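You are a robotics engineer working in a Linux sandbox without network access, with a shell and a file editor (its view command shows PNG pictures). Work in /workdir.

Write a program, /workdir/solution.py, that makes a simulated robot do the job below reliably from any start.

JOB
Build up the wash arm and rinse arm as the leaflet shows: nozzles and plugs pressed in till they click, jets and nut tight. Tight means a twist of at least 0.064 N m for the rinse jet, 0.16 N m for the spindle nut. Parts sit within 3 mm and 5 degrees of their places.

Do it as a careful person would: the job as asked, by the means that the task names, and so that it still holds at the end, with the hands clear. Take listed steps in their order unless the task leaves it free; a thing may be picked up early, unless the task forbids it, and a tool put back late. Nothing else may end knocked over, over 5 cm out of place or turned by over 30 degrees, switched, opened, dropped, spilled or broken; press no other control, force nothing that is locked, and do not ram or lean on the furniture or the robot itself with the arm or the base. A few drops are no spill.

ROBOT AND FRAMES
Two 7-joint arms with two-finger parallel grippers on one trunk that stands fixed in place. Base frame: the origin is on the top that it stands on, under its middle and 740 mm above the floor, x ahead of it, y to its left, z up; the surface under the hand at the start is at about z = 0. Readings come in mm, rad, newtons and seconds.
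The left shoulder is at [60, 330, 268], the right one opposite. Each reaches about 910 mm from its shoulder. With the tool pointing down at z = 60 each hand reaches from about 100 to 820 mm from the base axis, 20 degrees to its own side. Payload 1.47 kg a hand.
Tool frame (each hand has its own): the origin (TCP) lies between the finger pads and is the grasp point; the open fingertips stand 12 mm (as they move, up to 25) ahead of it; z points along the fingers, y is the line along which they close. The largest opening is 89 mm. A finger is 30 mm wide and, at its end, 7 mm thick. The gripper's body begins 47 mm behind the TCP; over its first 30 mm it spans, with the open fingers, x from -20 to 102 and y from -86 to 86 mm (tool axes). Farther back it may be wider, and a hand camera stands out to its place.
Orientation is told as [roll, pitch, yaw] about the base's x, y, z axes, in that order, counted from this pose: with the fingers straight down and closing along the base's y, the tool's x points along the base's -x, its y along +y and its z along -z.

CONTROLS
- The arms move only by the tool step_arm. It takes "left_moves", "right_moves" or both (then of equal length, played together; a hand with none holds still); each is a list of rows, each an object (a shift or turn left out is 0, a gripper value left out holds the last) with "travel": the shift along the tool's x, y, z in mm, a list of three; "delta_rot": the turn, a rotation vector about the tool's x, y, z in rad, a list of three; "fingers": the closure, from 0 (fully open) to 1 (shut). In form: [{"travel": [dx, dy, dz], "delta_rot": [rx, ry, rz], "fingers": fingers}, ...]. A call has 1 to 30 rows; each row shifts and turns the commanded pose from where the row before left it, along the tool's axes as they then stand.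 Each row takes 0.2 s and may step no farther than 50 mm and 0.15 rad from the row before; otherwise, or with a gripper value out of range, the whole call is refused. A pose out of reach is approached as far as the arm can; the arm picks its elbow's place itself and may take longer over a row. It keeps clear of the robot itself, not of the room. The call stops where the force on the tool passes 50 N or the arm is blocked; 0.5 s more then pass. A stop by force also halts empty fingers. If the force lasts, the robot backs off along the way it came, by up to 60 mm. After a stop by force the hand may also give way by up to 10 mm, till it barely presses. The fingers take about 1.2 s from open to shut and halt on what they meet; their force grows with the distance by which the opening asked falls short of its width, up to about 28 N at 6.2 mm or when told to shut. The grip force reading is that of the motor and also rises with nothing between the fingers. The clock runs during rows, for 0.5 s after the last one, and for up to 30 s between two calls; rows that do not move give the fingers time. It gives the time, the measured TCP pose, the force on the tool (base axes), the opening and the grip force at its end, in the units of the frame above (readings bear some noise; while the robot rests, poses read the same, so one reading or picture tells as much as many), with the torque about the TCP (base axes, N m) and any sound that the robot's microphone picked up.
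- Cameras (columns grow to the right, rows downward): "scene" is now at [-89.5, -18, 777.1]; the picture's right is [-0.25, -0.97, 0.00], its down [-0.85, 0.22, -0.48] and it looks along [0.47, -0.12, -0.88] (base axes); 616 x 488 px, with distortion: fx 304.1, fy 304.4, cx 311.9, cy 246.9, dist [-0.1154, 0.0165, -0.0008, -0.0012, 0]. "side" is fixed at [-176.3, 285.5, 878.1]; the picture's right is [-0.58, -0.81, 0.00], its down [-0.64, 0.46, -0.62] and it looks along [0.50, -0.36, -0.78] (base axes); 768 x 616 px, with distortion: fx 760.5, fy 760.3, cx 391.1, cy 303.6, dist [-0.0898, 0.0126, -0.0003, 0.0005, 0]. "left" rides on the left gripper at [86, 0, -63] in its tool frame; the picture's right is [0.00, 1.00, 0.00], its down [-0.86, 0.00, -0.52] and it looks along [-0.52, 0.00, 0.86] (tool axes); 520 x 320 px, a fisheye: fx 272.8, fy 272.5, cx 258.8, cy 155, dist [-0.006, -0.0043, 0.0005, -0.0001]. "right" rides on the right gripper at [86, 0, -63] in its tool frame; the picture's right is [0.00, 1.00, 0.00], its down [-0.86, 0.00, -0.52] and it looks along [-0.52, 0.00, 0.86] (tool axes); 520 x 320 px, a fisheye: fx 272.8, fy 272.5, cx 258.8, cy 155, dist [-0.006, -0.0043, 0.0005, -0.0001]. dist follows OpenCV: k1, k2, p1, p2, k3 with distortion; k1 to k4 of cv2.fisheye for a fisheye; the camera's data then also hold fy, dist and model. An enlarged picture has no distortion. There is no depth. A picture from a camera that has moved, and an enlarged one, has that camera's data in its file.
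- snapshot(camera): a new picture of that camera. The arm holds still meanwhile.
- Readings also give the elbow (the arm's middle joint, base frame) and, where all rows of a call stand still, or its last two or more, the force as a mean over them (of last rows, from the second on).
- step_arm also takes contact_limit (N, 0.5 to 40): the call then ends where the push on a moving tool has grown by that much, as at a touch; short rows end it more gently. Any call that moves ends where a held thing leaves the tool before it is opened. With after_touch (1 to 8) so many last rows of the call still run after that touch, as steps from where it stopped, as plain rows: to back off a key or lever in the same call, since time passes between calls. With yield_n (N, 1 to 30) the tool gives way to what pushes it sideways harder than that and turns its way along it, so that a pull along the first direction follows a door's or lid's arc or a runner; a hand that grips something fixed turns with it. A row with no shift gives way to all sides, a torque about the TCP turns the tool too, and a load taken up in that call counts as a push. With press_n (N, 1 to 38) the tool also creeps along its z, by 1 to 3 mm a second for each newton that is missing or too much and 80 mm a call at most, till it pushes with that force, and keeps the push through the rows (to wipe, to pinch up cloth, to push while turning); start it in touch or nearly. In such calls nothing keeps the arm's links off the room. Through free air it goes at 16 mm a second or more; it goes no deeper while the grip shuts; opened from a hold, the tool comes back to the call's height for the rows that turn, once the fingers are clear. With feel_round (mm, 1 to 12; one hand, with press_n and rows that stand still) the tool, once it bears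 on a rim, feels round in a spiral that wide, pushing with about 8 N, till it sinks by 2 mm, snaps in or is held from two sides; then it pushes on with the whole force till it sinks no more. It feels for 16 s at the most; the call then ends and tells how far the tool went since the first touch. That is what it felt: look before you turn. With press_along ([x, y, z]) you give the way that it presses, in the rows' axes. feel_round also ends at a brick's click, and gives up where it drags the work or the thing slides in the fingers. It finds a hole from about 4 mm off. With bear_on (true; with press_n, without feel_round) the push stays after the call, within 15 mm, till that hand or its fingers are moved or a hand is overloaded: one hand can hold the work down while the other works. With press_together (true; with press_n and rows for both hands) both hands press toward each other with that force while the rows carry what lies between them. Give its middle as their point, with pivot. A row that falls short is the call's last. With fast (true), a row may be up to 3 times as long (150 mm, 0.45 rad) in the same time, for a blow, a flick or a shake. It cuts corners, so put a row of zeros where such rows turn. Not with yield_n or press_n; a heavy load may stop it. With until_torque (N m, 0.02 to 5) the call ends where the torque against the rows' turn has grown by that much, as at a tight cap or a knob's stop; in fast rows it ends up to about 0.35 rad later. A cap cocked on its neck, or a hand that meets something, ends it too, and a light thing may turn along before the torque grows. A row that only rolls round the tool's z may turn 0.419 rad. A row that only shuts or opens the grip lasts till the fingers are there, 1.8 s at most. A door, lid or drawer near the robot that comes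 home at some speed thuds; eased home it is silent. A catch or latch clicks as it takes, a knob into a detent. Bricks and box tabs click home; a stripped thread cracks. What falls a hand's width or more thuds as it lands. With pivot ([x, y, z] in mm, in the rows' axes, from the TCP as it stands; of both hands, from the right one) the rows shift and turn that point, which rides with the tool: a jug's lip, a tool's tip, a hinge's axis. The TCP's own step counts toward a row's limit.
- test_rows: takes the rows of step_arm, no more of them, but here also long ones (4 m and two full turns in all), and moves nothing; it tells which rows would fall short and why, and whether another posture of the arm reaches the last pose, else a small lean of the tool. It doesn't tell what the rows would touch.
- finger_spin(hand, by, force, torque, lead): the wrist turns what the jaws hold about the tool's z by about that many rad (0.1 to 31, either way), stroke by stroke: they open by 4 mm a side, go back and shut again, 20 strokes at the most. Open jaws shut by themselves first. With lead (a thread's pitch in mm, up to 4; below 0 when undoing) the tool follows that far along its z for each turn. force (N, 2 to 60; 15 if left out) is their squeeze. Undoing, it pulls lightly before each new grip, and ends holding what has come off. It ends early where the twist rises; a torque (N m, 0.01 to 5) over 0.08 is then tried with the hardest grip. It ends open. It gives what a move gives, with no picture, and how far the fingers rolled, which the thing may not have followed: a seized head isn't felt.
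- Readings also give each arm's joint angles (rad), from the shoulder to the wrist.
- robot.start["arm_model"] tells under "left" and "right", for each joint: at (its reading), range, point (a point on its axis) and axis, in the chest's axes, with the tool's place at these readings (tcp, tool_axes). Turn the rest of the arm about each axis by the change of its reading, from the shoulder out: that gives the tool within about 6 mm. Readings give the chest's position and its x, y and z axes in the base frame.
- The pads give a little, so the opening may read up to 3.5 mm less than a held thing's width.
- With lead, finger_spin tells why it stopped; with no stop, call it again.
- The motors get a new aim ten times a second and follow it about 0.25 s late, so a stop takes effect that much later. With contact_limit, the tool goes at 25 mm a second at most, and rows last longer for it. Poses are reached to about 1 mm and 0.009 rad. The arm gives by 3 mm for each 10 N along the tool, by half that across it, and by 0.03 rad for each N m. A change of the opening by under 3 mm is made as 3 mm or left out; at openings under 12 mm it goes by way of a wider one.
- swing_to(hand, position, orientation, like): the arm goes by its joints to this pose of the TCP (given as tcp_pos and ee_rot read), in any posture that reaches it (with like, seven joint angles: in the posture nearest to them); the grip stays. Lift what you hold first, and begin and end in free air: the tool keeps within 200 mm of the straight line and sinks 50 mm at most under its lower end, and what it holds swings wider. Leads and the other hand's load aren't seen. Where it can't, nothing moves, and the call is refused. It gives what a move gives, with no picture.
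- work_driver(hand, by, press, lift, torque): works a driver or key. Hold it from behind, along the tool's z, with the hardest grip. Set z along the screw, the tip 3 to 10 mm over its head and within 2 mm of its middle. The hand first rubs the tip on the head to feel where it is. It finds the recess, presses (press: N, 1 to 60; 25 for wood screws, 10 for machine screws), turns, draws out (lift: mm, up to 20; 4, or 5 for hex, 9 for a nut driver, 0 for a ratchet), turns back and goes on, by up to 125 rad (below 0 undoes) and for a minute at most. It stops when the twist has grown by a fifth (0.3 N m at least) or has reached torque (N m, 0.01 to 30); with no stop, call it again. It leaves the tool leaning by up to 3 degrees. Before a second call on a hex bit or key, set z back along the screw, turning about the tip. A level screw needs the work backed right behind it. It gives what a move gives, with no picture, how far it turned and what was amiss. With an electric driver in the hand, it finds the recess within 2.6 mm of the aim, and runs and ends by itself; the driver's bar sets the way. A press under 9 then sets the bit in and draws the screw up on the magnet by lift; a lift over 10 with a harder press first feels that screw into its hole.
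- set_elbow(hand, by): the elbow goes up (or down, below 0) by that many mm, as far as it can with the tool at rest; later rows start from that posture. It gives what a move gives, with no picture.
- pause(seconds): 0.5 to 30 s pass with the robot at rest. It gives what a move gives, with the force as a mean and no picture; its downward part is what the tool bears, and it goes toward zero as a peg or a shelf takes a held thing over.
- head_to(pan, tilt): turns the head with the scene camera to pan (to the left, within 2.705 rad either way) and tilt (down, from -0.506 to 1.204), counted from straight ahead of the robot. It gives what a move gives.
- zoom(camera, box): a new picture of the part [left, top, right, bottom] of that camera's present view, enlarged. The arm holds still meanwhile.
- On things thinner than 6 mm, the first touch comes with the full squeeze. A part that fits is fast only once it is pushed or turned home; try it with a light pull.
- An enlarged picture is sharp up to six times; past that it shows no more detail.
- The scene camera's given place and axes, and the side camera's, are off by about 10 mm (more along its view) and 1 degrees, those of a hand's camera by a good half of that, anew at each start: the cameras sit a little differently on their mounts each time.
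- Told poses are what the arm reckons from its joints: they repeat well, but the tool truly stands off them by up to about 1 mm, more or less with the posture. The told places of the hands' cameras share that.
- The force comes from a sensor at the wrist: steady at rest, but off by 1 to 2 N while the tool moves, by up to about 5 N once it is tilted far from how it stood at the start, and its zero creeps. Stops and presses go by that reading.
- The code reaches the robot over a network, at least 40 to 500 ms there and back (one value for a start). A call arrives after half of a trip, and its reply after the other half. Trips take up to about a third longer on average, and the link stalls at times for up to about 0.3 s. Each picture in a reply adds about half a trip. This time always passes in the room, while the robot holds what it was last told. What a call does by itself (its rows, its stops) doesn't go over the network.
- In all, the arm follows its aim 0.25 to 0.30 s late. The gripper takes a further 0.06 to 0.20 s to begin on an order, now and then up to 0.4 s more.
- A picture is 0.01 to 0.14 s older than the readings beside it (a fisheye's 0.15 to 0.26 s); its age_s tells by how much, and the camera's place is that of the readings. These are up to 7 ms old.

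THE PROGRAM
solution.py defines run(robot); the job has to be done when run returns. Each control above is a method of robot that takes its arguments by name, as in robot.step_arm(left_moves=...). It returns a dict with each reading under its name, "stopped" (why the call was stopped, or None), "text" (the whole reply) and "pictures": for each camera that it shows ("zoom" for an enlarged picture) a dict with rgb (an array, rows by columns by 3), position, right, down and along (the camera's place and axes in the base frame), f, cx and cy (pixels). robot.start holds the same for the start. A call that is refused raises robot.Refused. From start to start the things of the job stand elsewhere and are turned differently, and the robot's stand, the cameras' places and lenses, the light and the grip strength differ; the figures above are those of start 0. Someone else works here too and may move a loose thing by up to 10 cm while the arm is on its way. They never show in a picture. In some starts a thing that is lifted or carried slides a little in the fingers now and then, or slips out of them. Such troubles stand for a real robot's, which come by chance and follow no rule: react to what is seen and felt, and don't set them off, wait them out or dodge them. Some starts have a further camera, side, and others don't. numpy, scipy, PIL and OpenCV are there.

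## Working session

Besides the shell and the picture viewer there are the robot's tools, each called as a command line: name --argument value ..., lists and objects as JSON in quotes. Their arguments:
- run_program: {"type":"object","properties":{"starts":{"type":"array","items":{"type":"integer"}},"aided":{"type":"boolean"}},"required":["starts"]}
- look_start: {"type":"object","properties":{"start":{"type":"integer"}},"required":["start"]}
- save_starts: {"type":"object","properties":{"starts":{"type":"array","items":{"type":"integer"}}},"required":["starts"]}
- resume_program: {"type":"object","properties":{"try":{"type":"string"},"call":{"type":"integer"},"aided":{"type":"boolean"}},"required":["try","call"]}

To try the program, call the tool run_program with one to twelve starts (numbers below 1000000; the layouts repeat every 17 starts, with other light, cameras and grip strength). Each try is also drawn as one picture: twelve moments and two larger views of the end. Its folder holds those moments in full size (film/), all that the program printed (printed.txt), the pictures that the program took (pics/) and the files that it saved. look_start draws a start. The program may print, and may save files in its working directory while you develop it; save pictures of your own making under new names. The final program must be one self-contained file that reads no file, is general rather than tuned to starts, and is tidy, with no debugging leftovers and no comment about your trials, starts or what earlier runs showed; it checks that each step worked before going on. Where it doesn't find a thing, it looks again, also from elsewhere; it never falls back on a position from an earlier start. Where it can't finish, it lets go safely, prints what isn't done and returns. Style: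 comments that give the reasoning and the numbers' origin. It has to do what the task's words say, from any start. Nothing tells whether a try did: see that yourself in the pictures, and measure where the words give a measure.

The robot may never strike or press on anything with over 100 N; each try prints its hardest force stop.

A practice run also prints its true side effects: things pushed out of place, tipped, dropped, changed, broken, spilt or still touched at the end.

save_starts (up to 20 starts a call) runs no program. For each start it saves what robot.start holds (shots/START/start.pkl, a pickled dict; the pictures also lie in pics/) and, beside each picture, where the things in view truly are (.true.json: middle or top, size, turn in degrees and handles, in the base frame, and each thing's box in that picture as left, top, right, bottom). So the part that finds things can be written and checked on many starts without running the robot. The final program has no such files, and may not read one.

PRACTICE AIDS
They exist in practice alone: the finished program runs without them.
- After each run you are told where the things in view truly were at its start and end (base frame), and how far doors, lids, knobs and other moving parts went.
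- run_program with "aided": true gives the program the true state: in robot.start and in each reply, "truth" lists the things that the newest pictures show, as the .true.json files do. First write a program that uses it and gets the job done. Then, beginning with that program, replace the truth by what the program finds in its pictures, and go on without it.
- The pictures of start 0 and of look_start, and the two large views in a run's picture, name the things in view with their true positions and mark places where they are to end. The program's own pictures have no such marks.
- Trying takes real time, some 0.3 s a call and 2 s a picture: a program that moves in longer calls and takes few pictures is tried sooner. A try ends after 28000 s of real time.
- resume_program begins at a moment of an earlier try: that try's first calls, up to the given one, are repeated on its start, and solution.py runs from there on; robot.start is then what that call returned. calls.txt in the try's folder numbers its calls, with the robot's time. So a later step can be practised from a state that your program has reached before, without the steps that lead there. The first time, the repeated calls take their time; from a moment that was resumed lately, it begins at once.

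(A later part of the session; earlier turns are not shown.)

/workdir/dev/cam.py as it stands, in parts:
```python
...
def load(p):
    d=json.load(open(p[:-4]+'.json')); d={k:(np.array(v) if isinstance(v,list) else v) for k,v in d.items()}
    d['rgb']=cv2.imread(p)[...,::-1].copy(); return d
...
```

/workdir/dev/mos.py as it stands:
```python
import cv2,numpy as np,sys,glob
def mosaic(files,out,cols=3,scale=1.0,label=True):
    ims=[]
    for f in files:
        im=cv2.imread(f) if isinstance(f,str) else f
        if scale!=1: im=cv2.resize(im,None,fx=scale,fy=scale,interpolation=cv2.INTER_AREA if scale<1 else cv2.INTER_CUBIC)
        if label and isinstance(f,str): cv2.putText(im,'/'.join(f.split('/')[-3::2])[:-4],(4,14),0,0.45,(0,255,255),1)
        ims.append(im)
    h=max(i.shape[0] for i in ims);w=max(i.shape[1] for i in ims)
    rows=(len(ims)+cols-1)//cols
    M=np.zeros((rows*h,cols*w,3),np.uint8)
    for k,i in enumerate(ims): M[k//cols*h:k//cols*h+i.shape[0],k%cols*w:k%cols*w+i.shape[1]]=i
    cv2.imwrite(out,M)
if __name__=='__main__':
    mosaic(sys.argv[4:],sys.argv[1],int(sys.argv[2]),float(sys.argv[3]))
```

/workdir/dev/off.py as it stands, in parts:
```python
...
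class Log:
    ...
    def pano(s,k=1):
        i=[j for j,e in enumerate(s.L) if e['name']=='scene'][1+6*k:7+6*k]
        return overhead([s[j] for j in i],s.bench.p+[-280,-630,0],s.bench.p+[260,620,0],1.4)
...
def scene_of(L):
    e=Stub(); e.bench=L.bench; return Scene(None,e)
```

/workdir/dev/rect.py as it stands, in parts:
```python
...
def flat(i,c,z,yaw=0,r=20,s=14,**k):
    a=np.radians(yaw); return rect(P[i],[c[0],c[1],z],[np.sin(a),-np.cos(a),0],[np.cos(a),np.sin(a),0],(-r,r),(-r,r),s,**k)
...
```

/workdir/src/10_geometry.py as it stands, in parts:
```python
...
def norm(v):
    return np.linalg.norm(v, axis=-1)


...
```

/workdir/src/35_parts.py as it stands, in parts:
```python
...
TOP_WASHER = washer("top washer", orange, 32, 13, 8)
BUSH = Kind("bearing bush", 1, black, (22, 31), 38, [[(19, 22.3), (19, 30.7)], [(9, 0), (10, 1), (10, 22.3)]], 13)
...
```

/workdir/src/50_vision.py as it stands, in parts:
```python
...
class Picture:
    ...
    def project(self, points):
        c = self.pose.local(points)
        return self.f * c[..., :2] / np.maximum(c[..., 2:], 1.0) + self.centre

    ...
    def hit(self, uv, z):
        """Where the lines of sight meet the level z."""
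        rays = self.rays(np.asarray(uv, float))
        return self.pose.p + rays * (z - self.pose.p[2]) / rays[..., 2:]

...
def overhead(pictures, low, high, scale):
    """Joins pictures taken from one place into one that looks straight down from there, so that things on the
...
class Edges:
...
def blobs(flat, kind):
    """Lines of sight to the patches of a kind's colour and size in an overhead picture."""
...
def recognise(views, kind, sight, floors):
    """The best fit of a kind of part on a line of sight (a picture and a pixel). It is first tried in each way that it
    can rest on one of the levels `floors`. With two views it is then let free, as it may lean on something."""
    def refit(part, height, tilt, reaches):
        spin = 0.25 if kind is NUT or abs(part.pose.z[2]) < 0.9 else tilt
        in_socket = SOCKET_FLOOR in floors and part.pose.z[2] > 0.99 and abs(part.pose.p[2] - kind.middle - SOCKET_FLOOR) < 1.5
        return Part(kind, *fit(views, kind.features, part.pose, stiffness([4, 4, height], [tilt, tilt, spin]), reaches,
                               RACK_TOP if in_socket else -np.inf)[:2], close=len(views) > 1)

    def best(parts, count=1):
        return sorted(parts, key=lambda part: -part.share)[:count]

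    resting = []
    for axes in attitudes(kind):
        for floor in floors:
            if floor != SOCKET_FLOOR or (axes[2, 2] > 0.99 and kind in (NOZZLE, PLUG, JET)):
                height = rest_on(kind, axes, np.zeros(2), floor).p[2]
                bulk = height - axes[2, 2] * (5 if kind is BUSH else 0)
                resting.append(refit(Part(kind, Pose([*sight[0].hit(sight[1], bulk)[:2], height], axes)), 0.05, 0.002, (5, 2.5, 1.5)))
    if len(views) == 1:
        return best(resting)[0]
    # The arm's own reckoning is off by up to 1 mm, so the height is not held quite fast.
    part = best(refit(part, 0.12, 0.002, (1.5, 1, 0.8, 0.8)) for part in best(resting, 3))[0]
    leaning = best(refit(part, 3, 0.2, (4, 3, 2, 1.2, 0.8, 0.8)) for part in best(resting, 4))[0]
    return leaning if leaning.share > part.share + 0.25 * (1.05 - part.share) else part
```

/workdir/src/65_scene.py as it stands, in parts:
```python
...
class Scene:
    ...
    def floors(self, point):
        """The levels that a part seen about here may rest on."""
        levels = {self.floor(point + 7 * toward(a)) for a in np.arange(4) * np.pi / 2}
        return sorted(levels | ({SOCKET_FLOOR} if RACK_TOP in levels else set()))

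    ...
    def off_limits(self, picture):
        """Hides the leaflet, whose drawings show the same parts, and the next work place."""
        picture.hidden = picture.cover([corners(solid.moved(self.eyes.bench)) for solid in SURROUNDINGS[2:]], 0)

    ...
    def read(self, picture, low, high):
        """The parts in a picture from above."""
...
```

View /tmp/b.png

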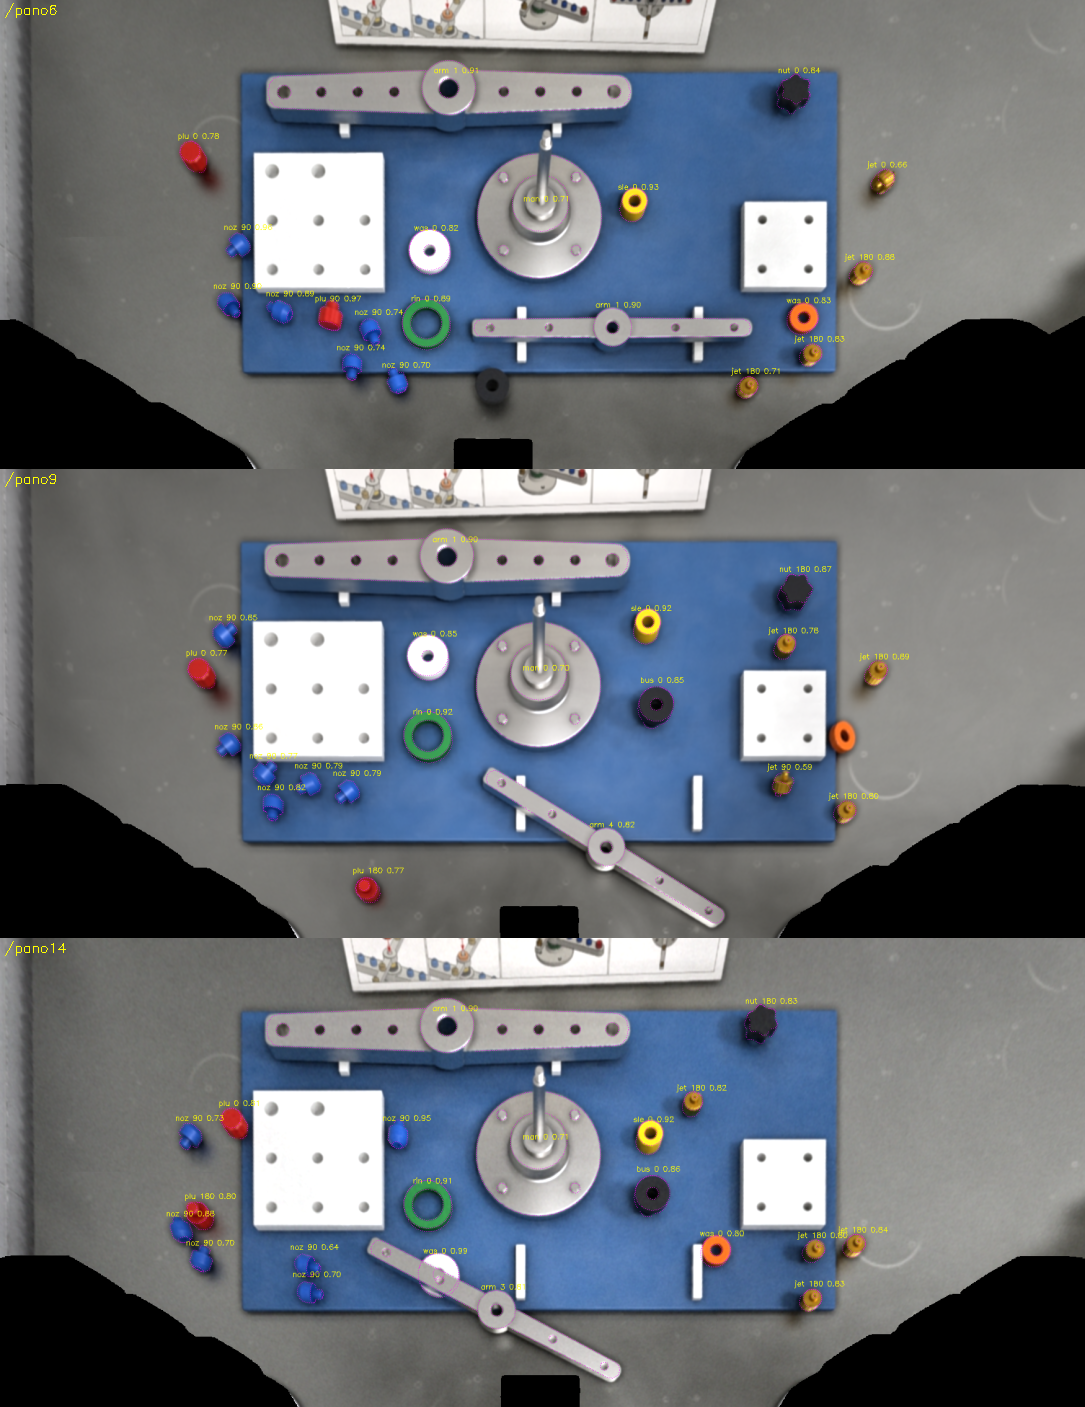

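```bash
cd /workdir && python3 - <<'E'
p='/workdir/src/50_vision.py'; s=open(p).read()
a=s.index('    if len(views) == 1:\n        return best(resting)[0]')
s=s[:a]+'''    # The arm's own reckoning is off by up to 1 mm, so the height is not held quite fast.
    fine = (1.5, 1, 0.8, 0.8) if close else (2, 1.5, 1.5)
    part = best(refit(part, 0.12, 0.002, fine) for part in best(resting, 3))[0]
    if part.share > (0.9 if close else 0.7):
        return part
    leaning = best(refit(part, 3 if close else 1, 0.2, (5, 4, 3) + fine) for part in best(resting, 4))[0]
    return leaning if leaning.share > part.share + 0.25 * (1.05 - part.share) else part
'''
s=s.replace("[:2], close=len(views) > 1)","[:2], close)").replace("    resting = []\n    for axes in attitudes","    close, resting = len(views) > 1, []\n    for axes in attitudes")
s=s.replace("With two views it is then let free, as it may lean on something.","It is then let free, as it may lean on something.")
s=s.replace("0.05, 0.002, (5, 2.5, 1.5)))","0.05, 0.002,\n                                     (0.25 * kind.width, 0.13 * kind.width, 1.5)))")
open(p,'w').write(s)
E
cat > /tmp/t.py <<'E'
exec(open('/workdir/dev/off.py').read())
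for run,kind in (('024_start6',BUSH),('024_start9',TOP_WASHER)):
    L=Log(run); S=scene_of(L); p=L.pano(); S.off_limits(p); flat=overhead([p],L.bench.p+[-280,-630,0],L.bench.p+[260,620,0],0.7)
    for uv in blobs(flat,kind): print(flat.hit(uv,22),recognise([(p,p.hidden)],kind,(flat,uv),S.floors(flat.hit(uv,22))))
L=Log('024_start6'); S=scene_of(L); _,place,i=min(pickle.load(open(L.dir+'/notes.pkl','rb')),key=lambda n:norm(n[1][:2]-[175,3]))
P=[L[i],L[i+1]]; flat=overhead(P[:1],place-70,place+70,1.0)
for uv in blobs(flat,BUSH)+[flat.project(place)]: print(flat.hit(uv,22),recognise([(p,p.hidden) for p in P],BUSH,(flat,uv),[0]))
E
python3 /tmp/t.py
```

```text
[ 506.38 -334.48   22.  ] bush[ 499.4 -328.6   27.2] t68 a170 s0.46?
[164.98   2.75  22.  ] bush[162.4   2.4  26.5] t0 a0 s0.43?
[ 309.13 -339.92   22.  ] top[ 313.1 -342.2   12. ] t12 a-3 s0.66?
[186.21   6.54  22.  ] bush[185.1   8.   19.2] t68 a106 s0.26
[172.87   3.39  22.  ] bush[176.8   3.2  26.5] t2 a6 s0.90
```

```bash
cd /workdir; ls; ls src dev; wc -l src/*.py
```

```text
dev
pics
runs
shots
solution.py
src
start0
dev:
base0.py
build.sh
cal0.py
cam.py
dims.py
ev.py
kin.py
mos.py
mount0.pkl
off.py
rect.py
show.py
trace.py
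v0.py
xp.py
xq.py

src:
10_geometry.py
20_arm.py
30_bench.py
35_parts.py
40_motion.py
50_vision.py
60_looking.py
65_scene.py
  161 src/10_geometry.py
  146 src/20_arm.py
   19 src/30_bench.py
  157 src/35_parts.py
  254 src/40_motion.py
  300 src/50_vision.py
  161 src/60_looking.py
  115 src/65_scene.py
 1313 total
```

```bash
cd /workdir; cat src/00*.py src/10*.py src/20*.py src/30*.py 2>/dev/null
```

```text
import cv2
import numpy as np
from scipy import fft, ndimage
from scipy.optimize import least_squares
from scipy.spatial.transform import Rotation

HANDS = ("left", "right")
OTHER = {"left": "right", "right": "left"}
UP = np.array([0.0, 0.0, 1.0])
TOOL_DOWN = np.diag([-1.0, 1.0, -1.0])


class Trouble(Exception):
    """A step didn't work out; it may be tried again after a fresh look."""


class NoWay(Trouble):
    """No posture or path was found; nothing has moved."""


# ---------------------------------------------------------------- geometry

def norm(v):
    return np.linalg.norm(v, axis=-1)


def unit(v):
    v = np.asarray(v, float)
    return v / np.maximum(norm(v), 1e-12)[..., None]


def level(v):
    return np.array([v[0], v[1], 0.0])


def wrap(angle, period=2 * np.pi):
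    return (angle + period / 2) % period - period / 2


def heading(v):
    return np.arctan2(v[1], v[0])


def toward(angle):
    return np.array([np.cos(angle), np.sin(angle), 0.0])


def angle_between(a, b):
    return np.arccos(np.clip(unit(a) @ unit(b), -1, 1))


def turn(vector):
    return cv2.Rodrigues(np.array(vector, float))[0]


def turn_of(matrix):
    return Rotation.from_matrix(matrix).as_rotvec()


def shortest_turn(a, b):
    """The least rotation that takes direction a to direction b."""
    axis = np.cross(unit(a), unit(b))
    if norm(axis) < 1e-9:
        axis = np.cross(a, np.eye(3)[np.argmin(np.abs(a))])
    return turn(unit(axis) * angle_between(a, b))


def about_z(a):
    c, s = np.cos(a), np.sin(a)
    m = np.zeros(np.shape(a) + (3, 3))
    m[..., 0, 0], m[..., 0, 1], m[..., 1, 0], m[..., 1, 1], m[..., 2, 2] = c, -s, s, c, 1
    return m


def about_y(a):
    c, s = np.cos(a), np.sin(a)
    m = np.zeros(np.shape(a) + (3, 3))
    m[..., 0, 0], m[..., 0, 2], m[..., 2, 0], m[..., 2, 2], m[..., 1, 1] = c, s, -s, c, 1
    return m


def aim(yaw, pitch=0.0, roll=0.0):
    """Tool axes, from degrees. At 0 the fingers point down and the camera looks forward;
    a pitch above 0 swings the fingers forward and the camera down, one below 0 lifts the camera."""
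    yaw, pitch, roll = np.radians([yaw, pitch, roll])
    return about_z(yaw) @ about_y(-pitch) @ turn([roll, 0, 0]) @ TOOL_DOWN


class Pose:
    """A place p and axes R (as columns). Calling it takes points from its frame to the outer one."""

    def __init__(self, p, R=None):
        self.p = np.array(p, float)
        self.R = np.eye(3) if R is None else np.array(R, float)

    def __call__(self, points):
        return np.asarray(points, float) @ self.R.T + self.p

    def __mul__(self, other):
        return Pose(self(other.p), self.R @ other.R)

    def __add__(self, shift):
        return Pose(self.p + shift, self.R)

    def local(self, points):
        return (np.asarray(points, float) - self.p) @ self.R

    def inverse(self):
        return Pose(-self.R.T @ self.p, self.R.T)

    def turned(self, rotation, pivot):
        return Pose(pivot + rotation @ (self.p - pivot), rotation @ self.R)

    x = property(lambda self: self.R[:, 0])
    y = property(lambda self: self.R[:, 1])
    z = property(lambda self: self.R[:, 2])


class Solid:
    """A box, or a cylinder along z, between the corners low and high in the frame of a pose."""

    def __init__(self, low, high, pose=None, cylinder=False):
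        low, high = np.array(low, float), np.array(high, float)
        self.pose = (pose or Pose([0, 0, 0])) * Pose((low + high) / 2)
        self.half, self.cylinder = np.abs(high - low) / 2, cylinder

    def moved(self, pose):
        return Solid(-self.half, self.half, pose * self.pose, self.cylinder)

    def distance(self, points):
        """Signed distance of points from the surface."""
        c = np.abs(self.pose.local(points))
        if self.cylinder:
            d = [np.hypot(c[..., 0], c[..., 1]) - self.half[0], c[..., 2] - self.half[2]]
        else:
            d = [c[..., i] - self.half[i] for i in range(3)]
        return np.sqrt(sum(np.maximum(e, 0) ** 2 for e in d)) + np.minimum(np.maximum.reduce(d), 0)

    def skin(self, spacing):
        """Points all over the surface."""
        grid = np.stack(np.meshgrid(*[np.linspace(-1, 1, 2 + int(2 * h / spacing)) for h in self.half]), -1).reshape(-1, 3)
        grid = grid[np.abs(grid).max(1) > 0.999]
        if self.cylinder:
            grid[:, :2] = unit(grid[:, :2]) * np.abs(grid[:, :2]).max(1, keepdims=True)
        return self.pose(grid * self.half)


BALL = unit(Solid([-1, -1, -1], [1, 1, 1]).skin(0.9))      # points all over a ball of radius 1


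def cylinder(radius, low, high, pose=None):
    return Solid([-radius, -radius, low], [radius, radius, high], pose, True)


def gap(points, solids, far=60.0):
    """The least distance between points and solids, or `far` where it is more."""
    points = points.reshape(-1, 3)
    middle = (points.min(0) + points.max(0)) / 2
    size = norm(points - middle).max()
    return min([far] + [s.distance(points).min() for s in solids if s.distance(middle) < size + far])


# ---------------------------------------------------------------- the arms' build

# Offsets from joint to joint, and on to the TCP, with all joints at 0: start["arm_model"] folded back
# to that posture. The joints turn about z and y by turns; the left arm mirrors the right one.
SHOULDER = {"left": np.array([60.0, 330.0, 268.0]), "right": np.array([60.0, -330.0, 268.0])}
MIRROR = {"left": -1.0, "right": 1.0}
LINK = np.array([[0, 0, 0], [0, 0, 293], [52.5, 0, 0], [-77.5, 0, 342.5], [0, 0, 0], [-76, 0, 97], [0, 0, 149.8]])
JOINT_LOW = np.array([-3.054, -2.024, -3.054, -0.052, -3.054, -1.658, -3.054])
JOINT_HIGH = np.array([3.054, 2.059, 3.054, 3.159, 3.054, 3.106, 3.054])
HALF_TURN = np.diag([-1.0, -1.0, 1.0])

# Balls that cover the links as the head camera shows them: link, centre from that link's joint, radius.
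ARM_BALLS = np.array([
    [0, 0, 0, -240, 62], [0, 0, 0, -180, 55], [0, 0, 0, -120, 52], [0, 0, 0, -60, 52], [0, 0, -35, 0, 54],
    [0, 0, 20, 0, 52], [1, 0, 85, 0, 52], [1, 0, 95, 60, 46], [1, 0, 80, 120, 48], [1, 0, 15, 135, 50],
    [1, 0, 0, 190, 48], [2, 0, 0, -55, 48], [2, 35, 5, -15, 54], [2, 52, -30, 0, 48], [3, 0, -80, 0, 56],
    [3, -40, -82, 40, 48], [3, -75, -65, 80, 46], [3, -77, -5, 80, 48], [3, -77, 0, 135, 46], [3, -77, 0, 185, 46],
    [4, 0, -5, -115, 46], [4, 0, -55, -85, 36], [4, 0, -65, -40, 34], [4, 0, -55, 0, 42], [5, 0, 0, 0, 46],
    [5, -40, 0, 0, 46], [5, -76, 0, -20, 46], [5, -76, 0, 25, 44], [5, -76, 0, 70, 42]])

FULL_OPENING = 88.7
FINGER_HALF = 15.5      # half a finger's width
CAMERA_AT = np.array([86.0, 0.0, -63.0])
CAMERA_AXES = np.array([[0, -0.856, -0.517], [1, 0, 0], [0, -0.517, 0.856]])


def tip_depth(opening):
    """How far the fingertips stand ahead of the TCP, measured by touching the table."""
    return float(np.interp(opening, [30, 40, 55, 70, 80, 88.7], [25.0, 24.2, 22.1, 19.0, 15.9, 12.2]))


def finger_solids(opening):
    """Pad, back plate and knuckle of each finger in the tool frame, as the other hand's camera shows them."""
    tip, y = tip_depth(opening), opening / 2
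    return [Solid([-wide, side * (y + inner), tip - back], [wide, side * (y + outer), tip - front])
            for side in (1, -1)
            for wide, inner, outer, front, back in ((FINGER_HALF, 0, 7, 0, 42), (11, 7, 12, 5, 42), (15, 0, 26, 40, 75),
                                                    (8, 26, 43, 48, 100))]


# The gripper's body, the box on its back, the camera and its bracket.
BODY_SOLIDS = [Solid([-22, -50, -80], [30, 50, -47]), Solid([-30, -50, -115], [34, 50, -80]), cylinder(44, -160, -115),
               Solid([-58, -22, -122], [-30, 22, -79]), Solid([72, -15, -100], [111, 15, -63]),
               Solid([30, -8, -128], [84, 8, -86])]
BODY_SKIN = np.concatenate([s.skin(8) for s in BODY_SOLIDS])


def hand_solids(opening):
    return finger_solids(opening) + BODY_SOLIDS


def hand_skin(opening):
    fingers = finger_solids(opening)
    return np.concatenate([s.skin(4 if i % 4 < 2 else 7) for i, s in enumerate(fingers)] + [BODY_SKIN])


def hand_balls(opening):
    """A coarse cover of the hand (x, y, z, radius in the tool frame) for moves through free air."""
    tip, y = tip_depth(opening), opening / 2
    balls = [[0, 0, -125, 48], [-42, 0, -100, 30], [92, 0, -81, 27], [55, 0, -107, 22]]
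    for side in (1, -1):
        balls += [[3, side * 20, -75, 40], [0, side * (y + 4), tip - 12, 20], [0, side * (y + 10), tip - 42, 24],
                  [0, side * (y + 26), tip - 72, 28]]
    return np.array(balls, float)


def chain(hand, q):
    """The axes of the seven links, and the places of the seven joints and the TCP, for postures q[..., 7]."""
    q = np.asarray(q, float)
    axes, places = [], [np.broadcast_to(SHOULDER[hand], q.shape[:-1] + (3,))]
    for i in range(7):
        step = about_y(q[..., i]) if i % 2 else about_z(MIRROR[hand] * q[..., i])
        axes.append(axes[-1] @ step if i else step)
        places.append(places[-1] + axes[-1] @ LINK[i])
    return np.stack(axes, -3), np.stack(places, -2)


def tool_pose(hand, q):
    axes, places = chain(hand, q)
    return Pose(places[7], axes[6] @ HALF_TURN)


def jacobian(hand, q):
    axes, places = chain(hand, q)
    a = np.stack([axes[..., i, :, 1] if i % 2 else MIRROR[hand] * axes[..., i, :, 2] for i in range(7)], -2)
    shift = np.cross(a, places[..., 7:, :] - places[..., :7, :]) / 1000
    return np.swapaxes(np.concatenate([shift, a], -1), -1, -2)


def joint_room(q):
    return np.minimum(q - JOINT_LOW, JOINT_HIGH - q).min(-1)


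def postures(hand, pose, count=200):
    """The postures that reach a tool pose. With the last joint stepped through its range the wrist's place
    is known; its distance from the shoulder gives the elbow's angle, and the other joints follow."""
    m = MIRROR[hand]
    q7 = np.linspace(JOINT_LOW[6], JOINT_HIGH[6], count)
    R6 = pose.R @ HALF_TURN @ about_z(-m * q7)
    wrist = pose.p - R6 @ (LINK[5] + LINK[6]) - SHOULDER[hand]
    upper, fore = LINK[1] + LINK[2], LINK[3]
    a, b = norm(upper), norm(fore)
    found = []
    with np.errstate(invalid="ignore", divide="ignore"):
        q4 = (np.arctan2(upper[0], upper[2]) - np.arctan2(fore[0], fore[2])
              + np.arccos((norm(wrist) ** 2 - a * a - b * b) / (2 * a * b)))
        e = about_y(-q4) @ upper + fore
        g = np.einsum("nji,nj->ni", R6, wrist)
        first = np.arcsin(-g[:, 1] / e[:, 0])
        for q5 in (first, wrap(np.pi - first)):
            q6 = wrap(np.arctan2(e[:, 0] * np.cos(q5), e[:, 2]) - np.arctan2(g[:, 0], g[:, 2]))
            R3 = R6 @ about_y(-q6) @ about_z(-q5) @ about_y(-q4)
            for s in (1, -1):
                q1 = np.arctan2(s * R3[:, 1, 2], s * R3[:, 0, 2])
                q3 = np.arctan2(s * R3[:, 2, 1], -s * R3[:, 2, 0])
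                q2 = s * np.arccos(R3[:, 2, 2].clip(-1, 1))
                found.append(np.stack([m * q1, q2, m * q3, q4, m * q5, q6, q7], 1))
        q = np.concatenate(found)
        return q[joint_room(q) > 0.12]


def follow(hand, q, goal):
    """The postures that step_arm goes through on a straight move: it takes the least joint motion.
    None where the move would run into a joint's end or out of reach."""
    start = tool_pose(hand, q)
    shift, twist = goal.p - start.p, turn_of(goal.R @ start.R.T)
    steps = 1 + int(max(norm(shift) / 15, norm(twist) / 0.06))
    path = [np.array(q, float)]
    for share in np.r_[np.arange(1, steps + 1) / steps, 1]:
        now, J = tool_pose(hand, path[-1]), jacobian(hand, path[-1])
        error = np.r_[(start.p + share * shift - now.p) / 1000, turn_of(turn(share * twist) @ start.R @ now.R.T)]
        path.append(path[-1] + J.T @ np.linalg.solve(J @ J.T + 1e-5 * np.eye(6), error))
    path = np.array(path)
    smooth = np.abs(np.diff(path, axis=0)).max() < 0.25 and norm(tool_pose(hand, path[-1]).p - goal.p) < 1
    return path if smooth and joint_room(path).min() > min(0.06, joint_room(path[0]) - 0.005) else None


def arm_balls(hand, q, tool_balls):
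    """Centres [..., n, 3] and radii [n] of the balls that cover an arm and what is fixed to its tool."""
    axes, places = chain(hand, q)
    link = ARM_BALLS[:, 0]
    arm = places[..., link, :] + (axes[..., link, :, :] @ (ARM_BALLS[:, 1:4] * [1, MIRROR[hand], 1])[..., None])[..., 0]
    tool = places[..., 7:, :] + tool_balls[:, :3] @ np.swapaxes(axes[..., 6, :, :] @ HALF_TURN, -1, -2)
    return np.concatenate([arm, tool], -2), np.r_[ARM_BALLS[:, 4], tool_balls[:, 3]]


# ---------------------------------------------------------------- the bench

MAT_TOP, RACK_TOP, SOCKET_FLOOR = 8.0, 20.0, 10.0       # a part in a rack's hole sits with its lower end at the last
CLUTTER_TOP = 44.0      # no loose part stands higher than this

# What is fixed, in the frame of the mat (origin on the table under its middle), measured in calibrated pictures.
MAT = Solid([-170, -340, 0], [170, 340, MAT_TOP])
RACKS = {"left": Solid([-80, 176, MAT_TOP], [70, 320, RACK_TOP]), "right": Solid([-80, -322, MAT_TOP], [15, -230, RACK_TOP])}
RESTS = [Solid([x - 31, y - 5, MAT_TOP], [x + 31, y + 5, 16]) for x, y in ((-130, 20), (-130, -180), (122, 218), (122, -18))]
TABLE = Solid([-900, -1500, -100], [900, 900, 0])
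SURROUNDINGS = [
    Solid([-1500, 600, -100], [900, 900, 2000]),                                    # the wall on the left
    Solid([420, -1500, -100], [900, 900, 2000]),                                    # the wall ahead
    Solid([0, -225, -5], [200, 225, 315], Pose([188, 0, 0], about_y(0.52))),        # the leaflet on its stand
    Solid([-400, -1500, 0], [300, -630, 400])]                                      # the next work place
MAST = [Solid([-120, -52, 0], [75, 52, 170]), Solid([-220, -55, 0], [30, 55, 760]), Solid([-260, -110, 700], [-20, 110, 950])]

MAST_FOOT = Solid([-120, -32, 0], [72, 32, 170])        # as far as it hides the table from the head
```

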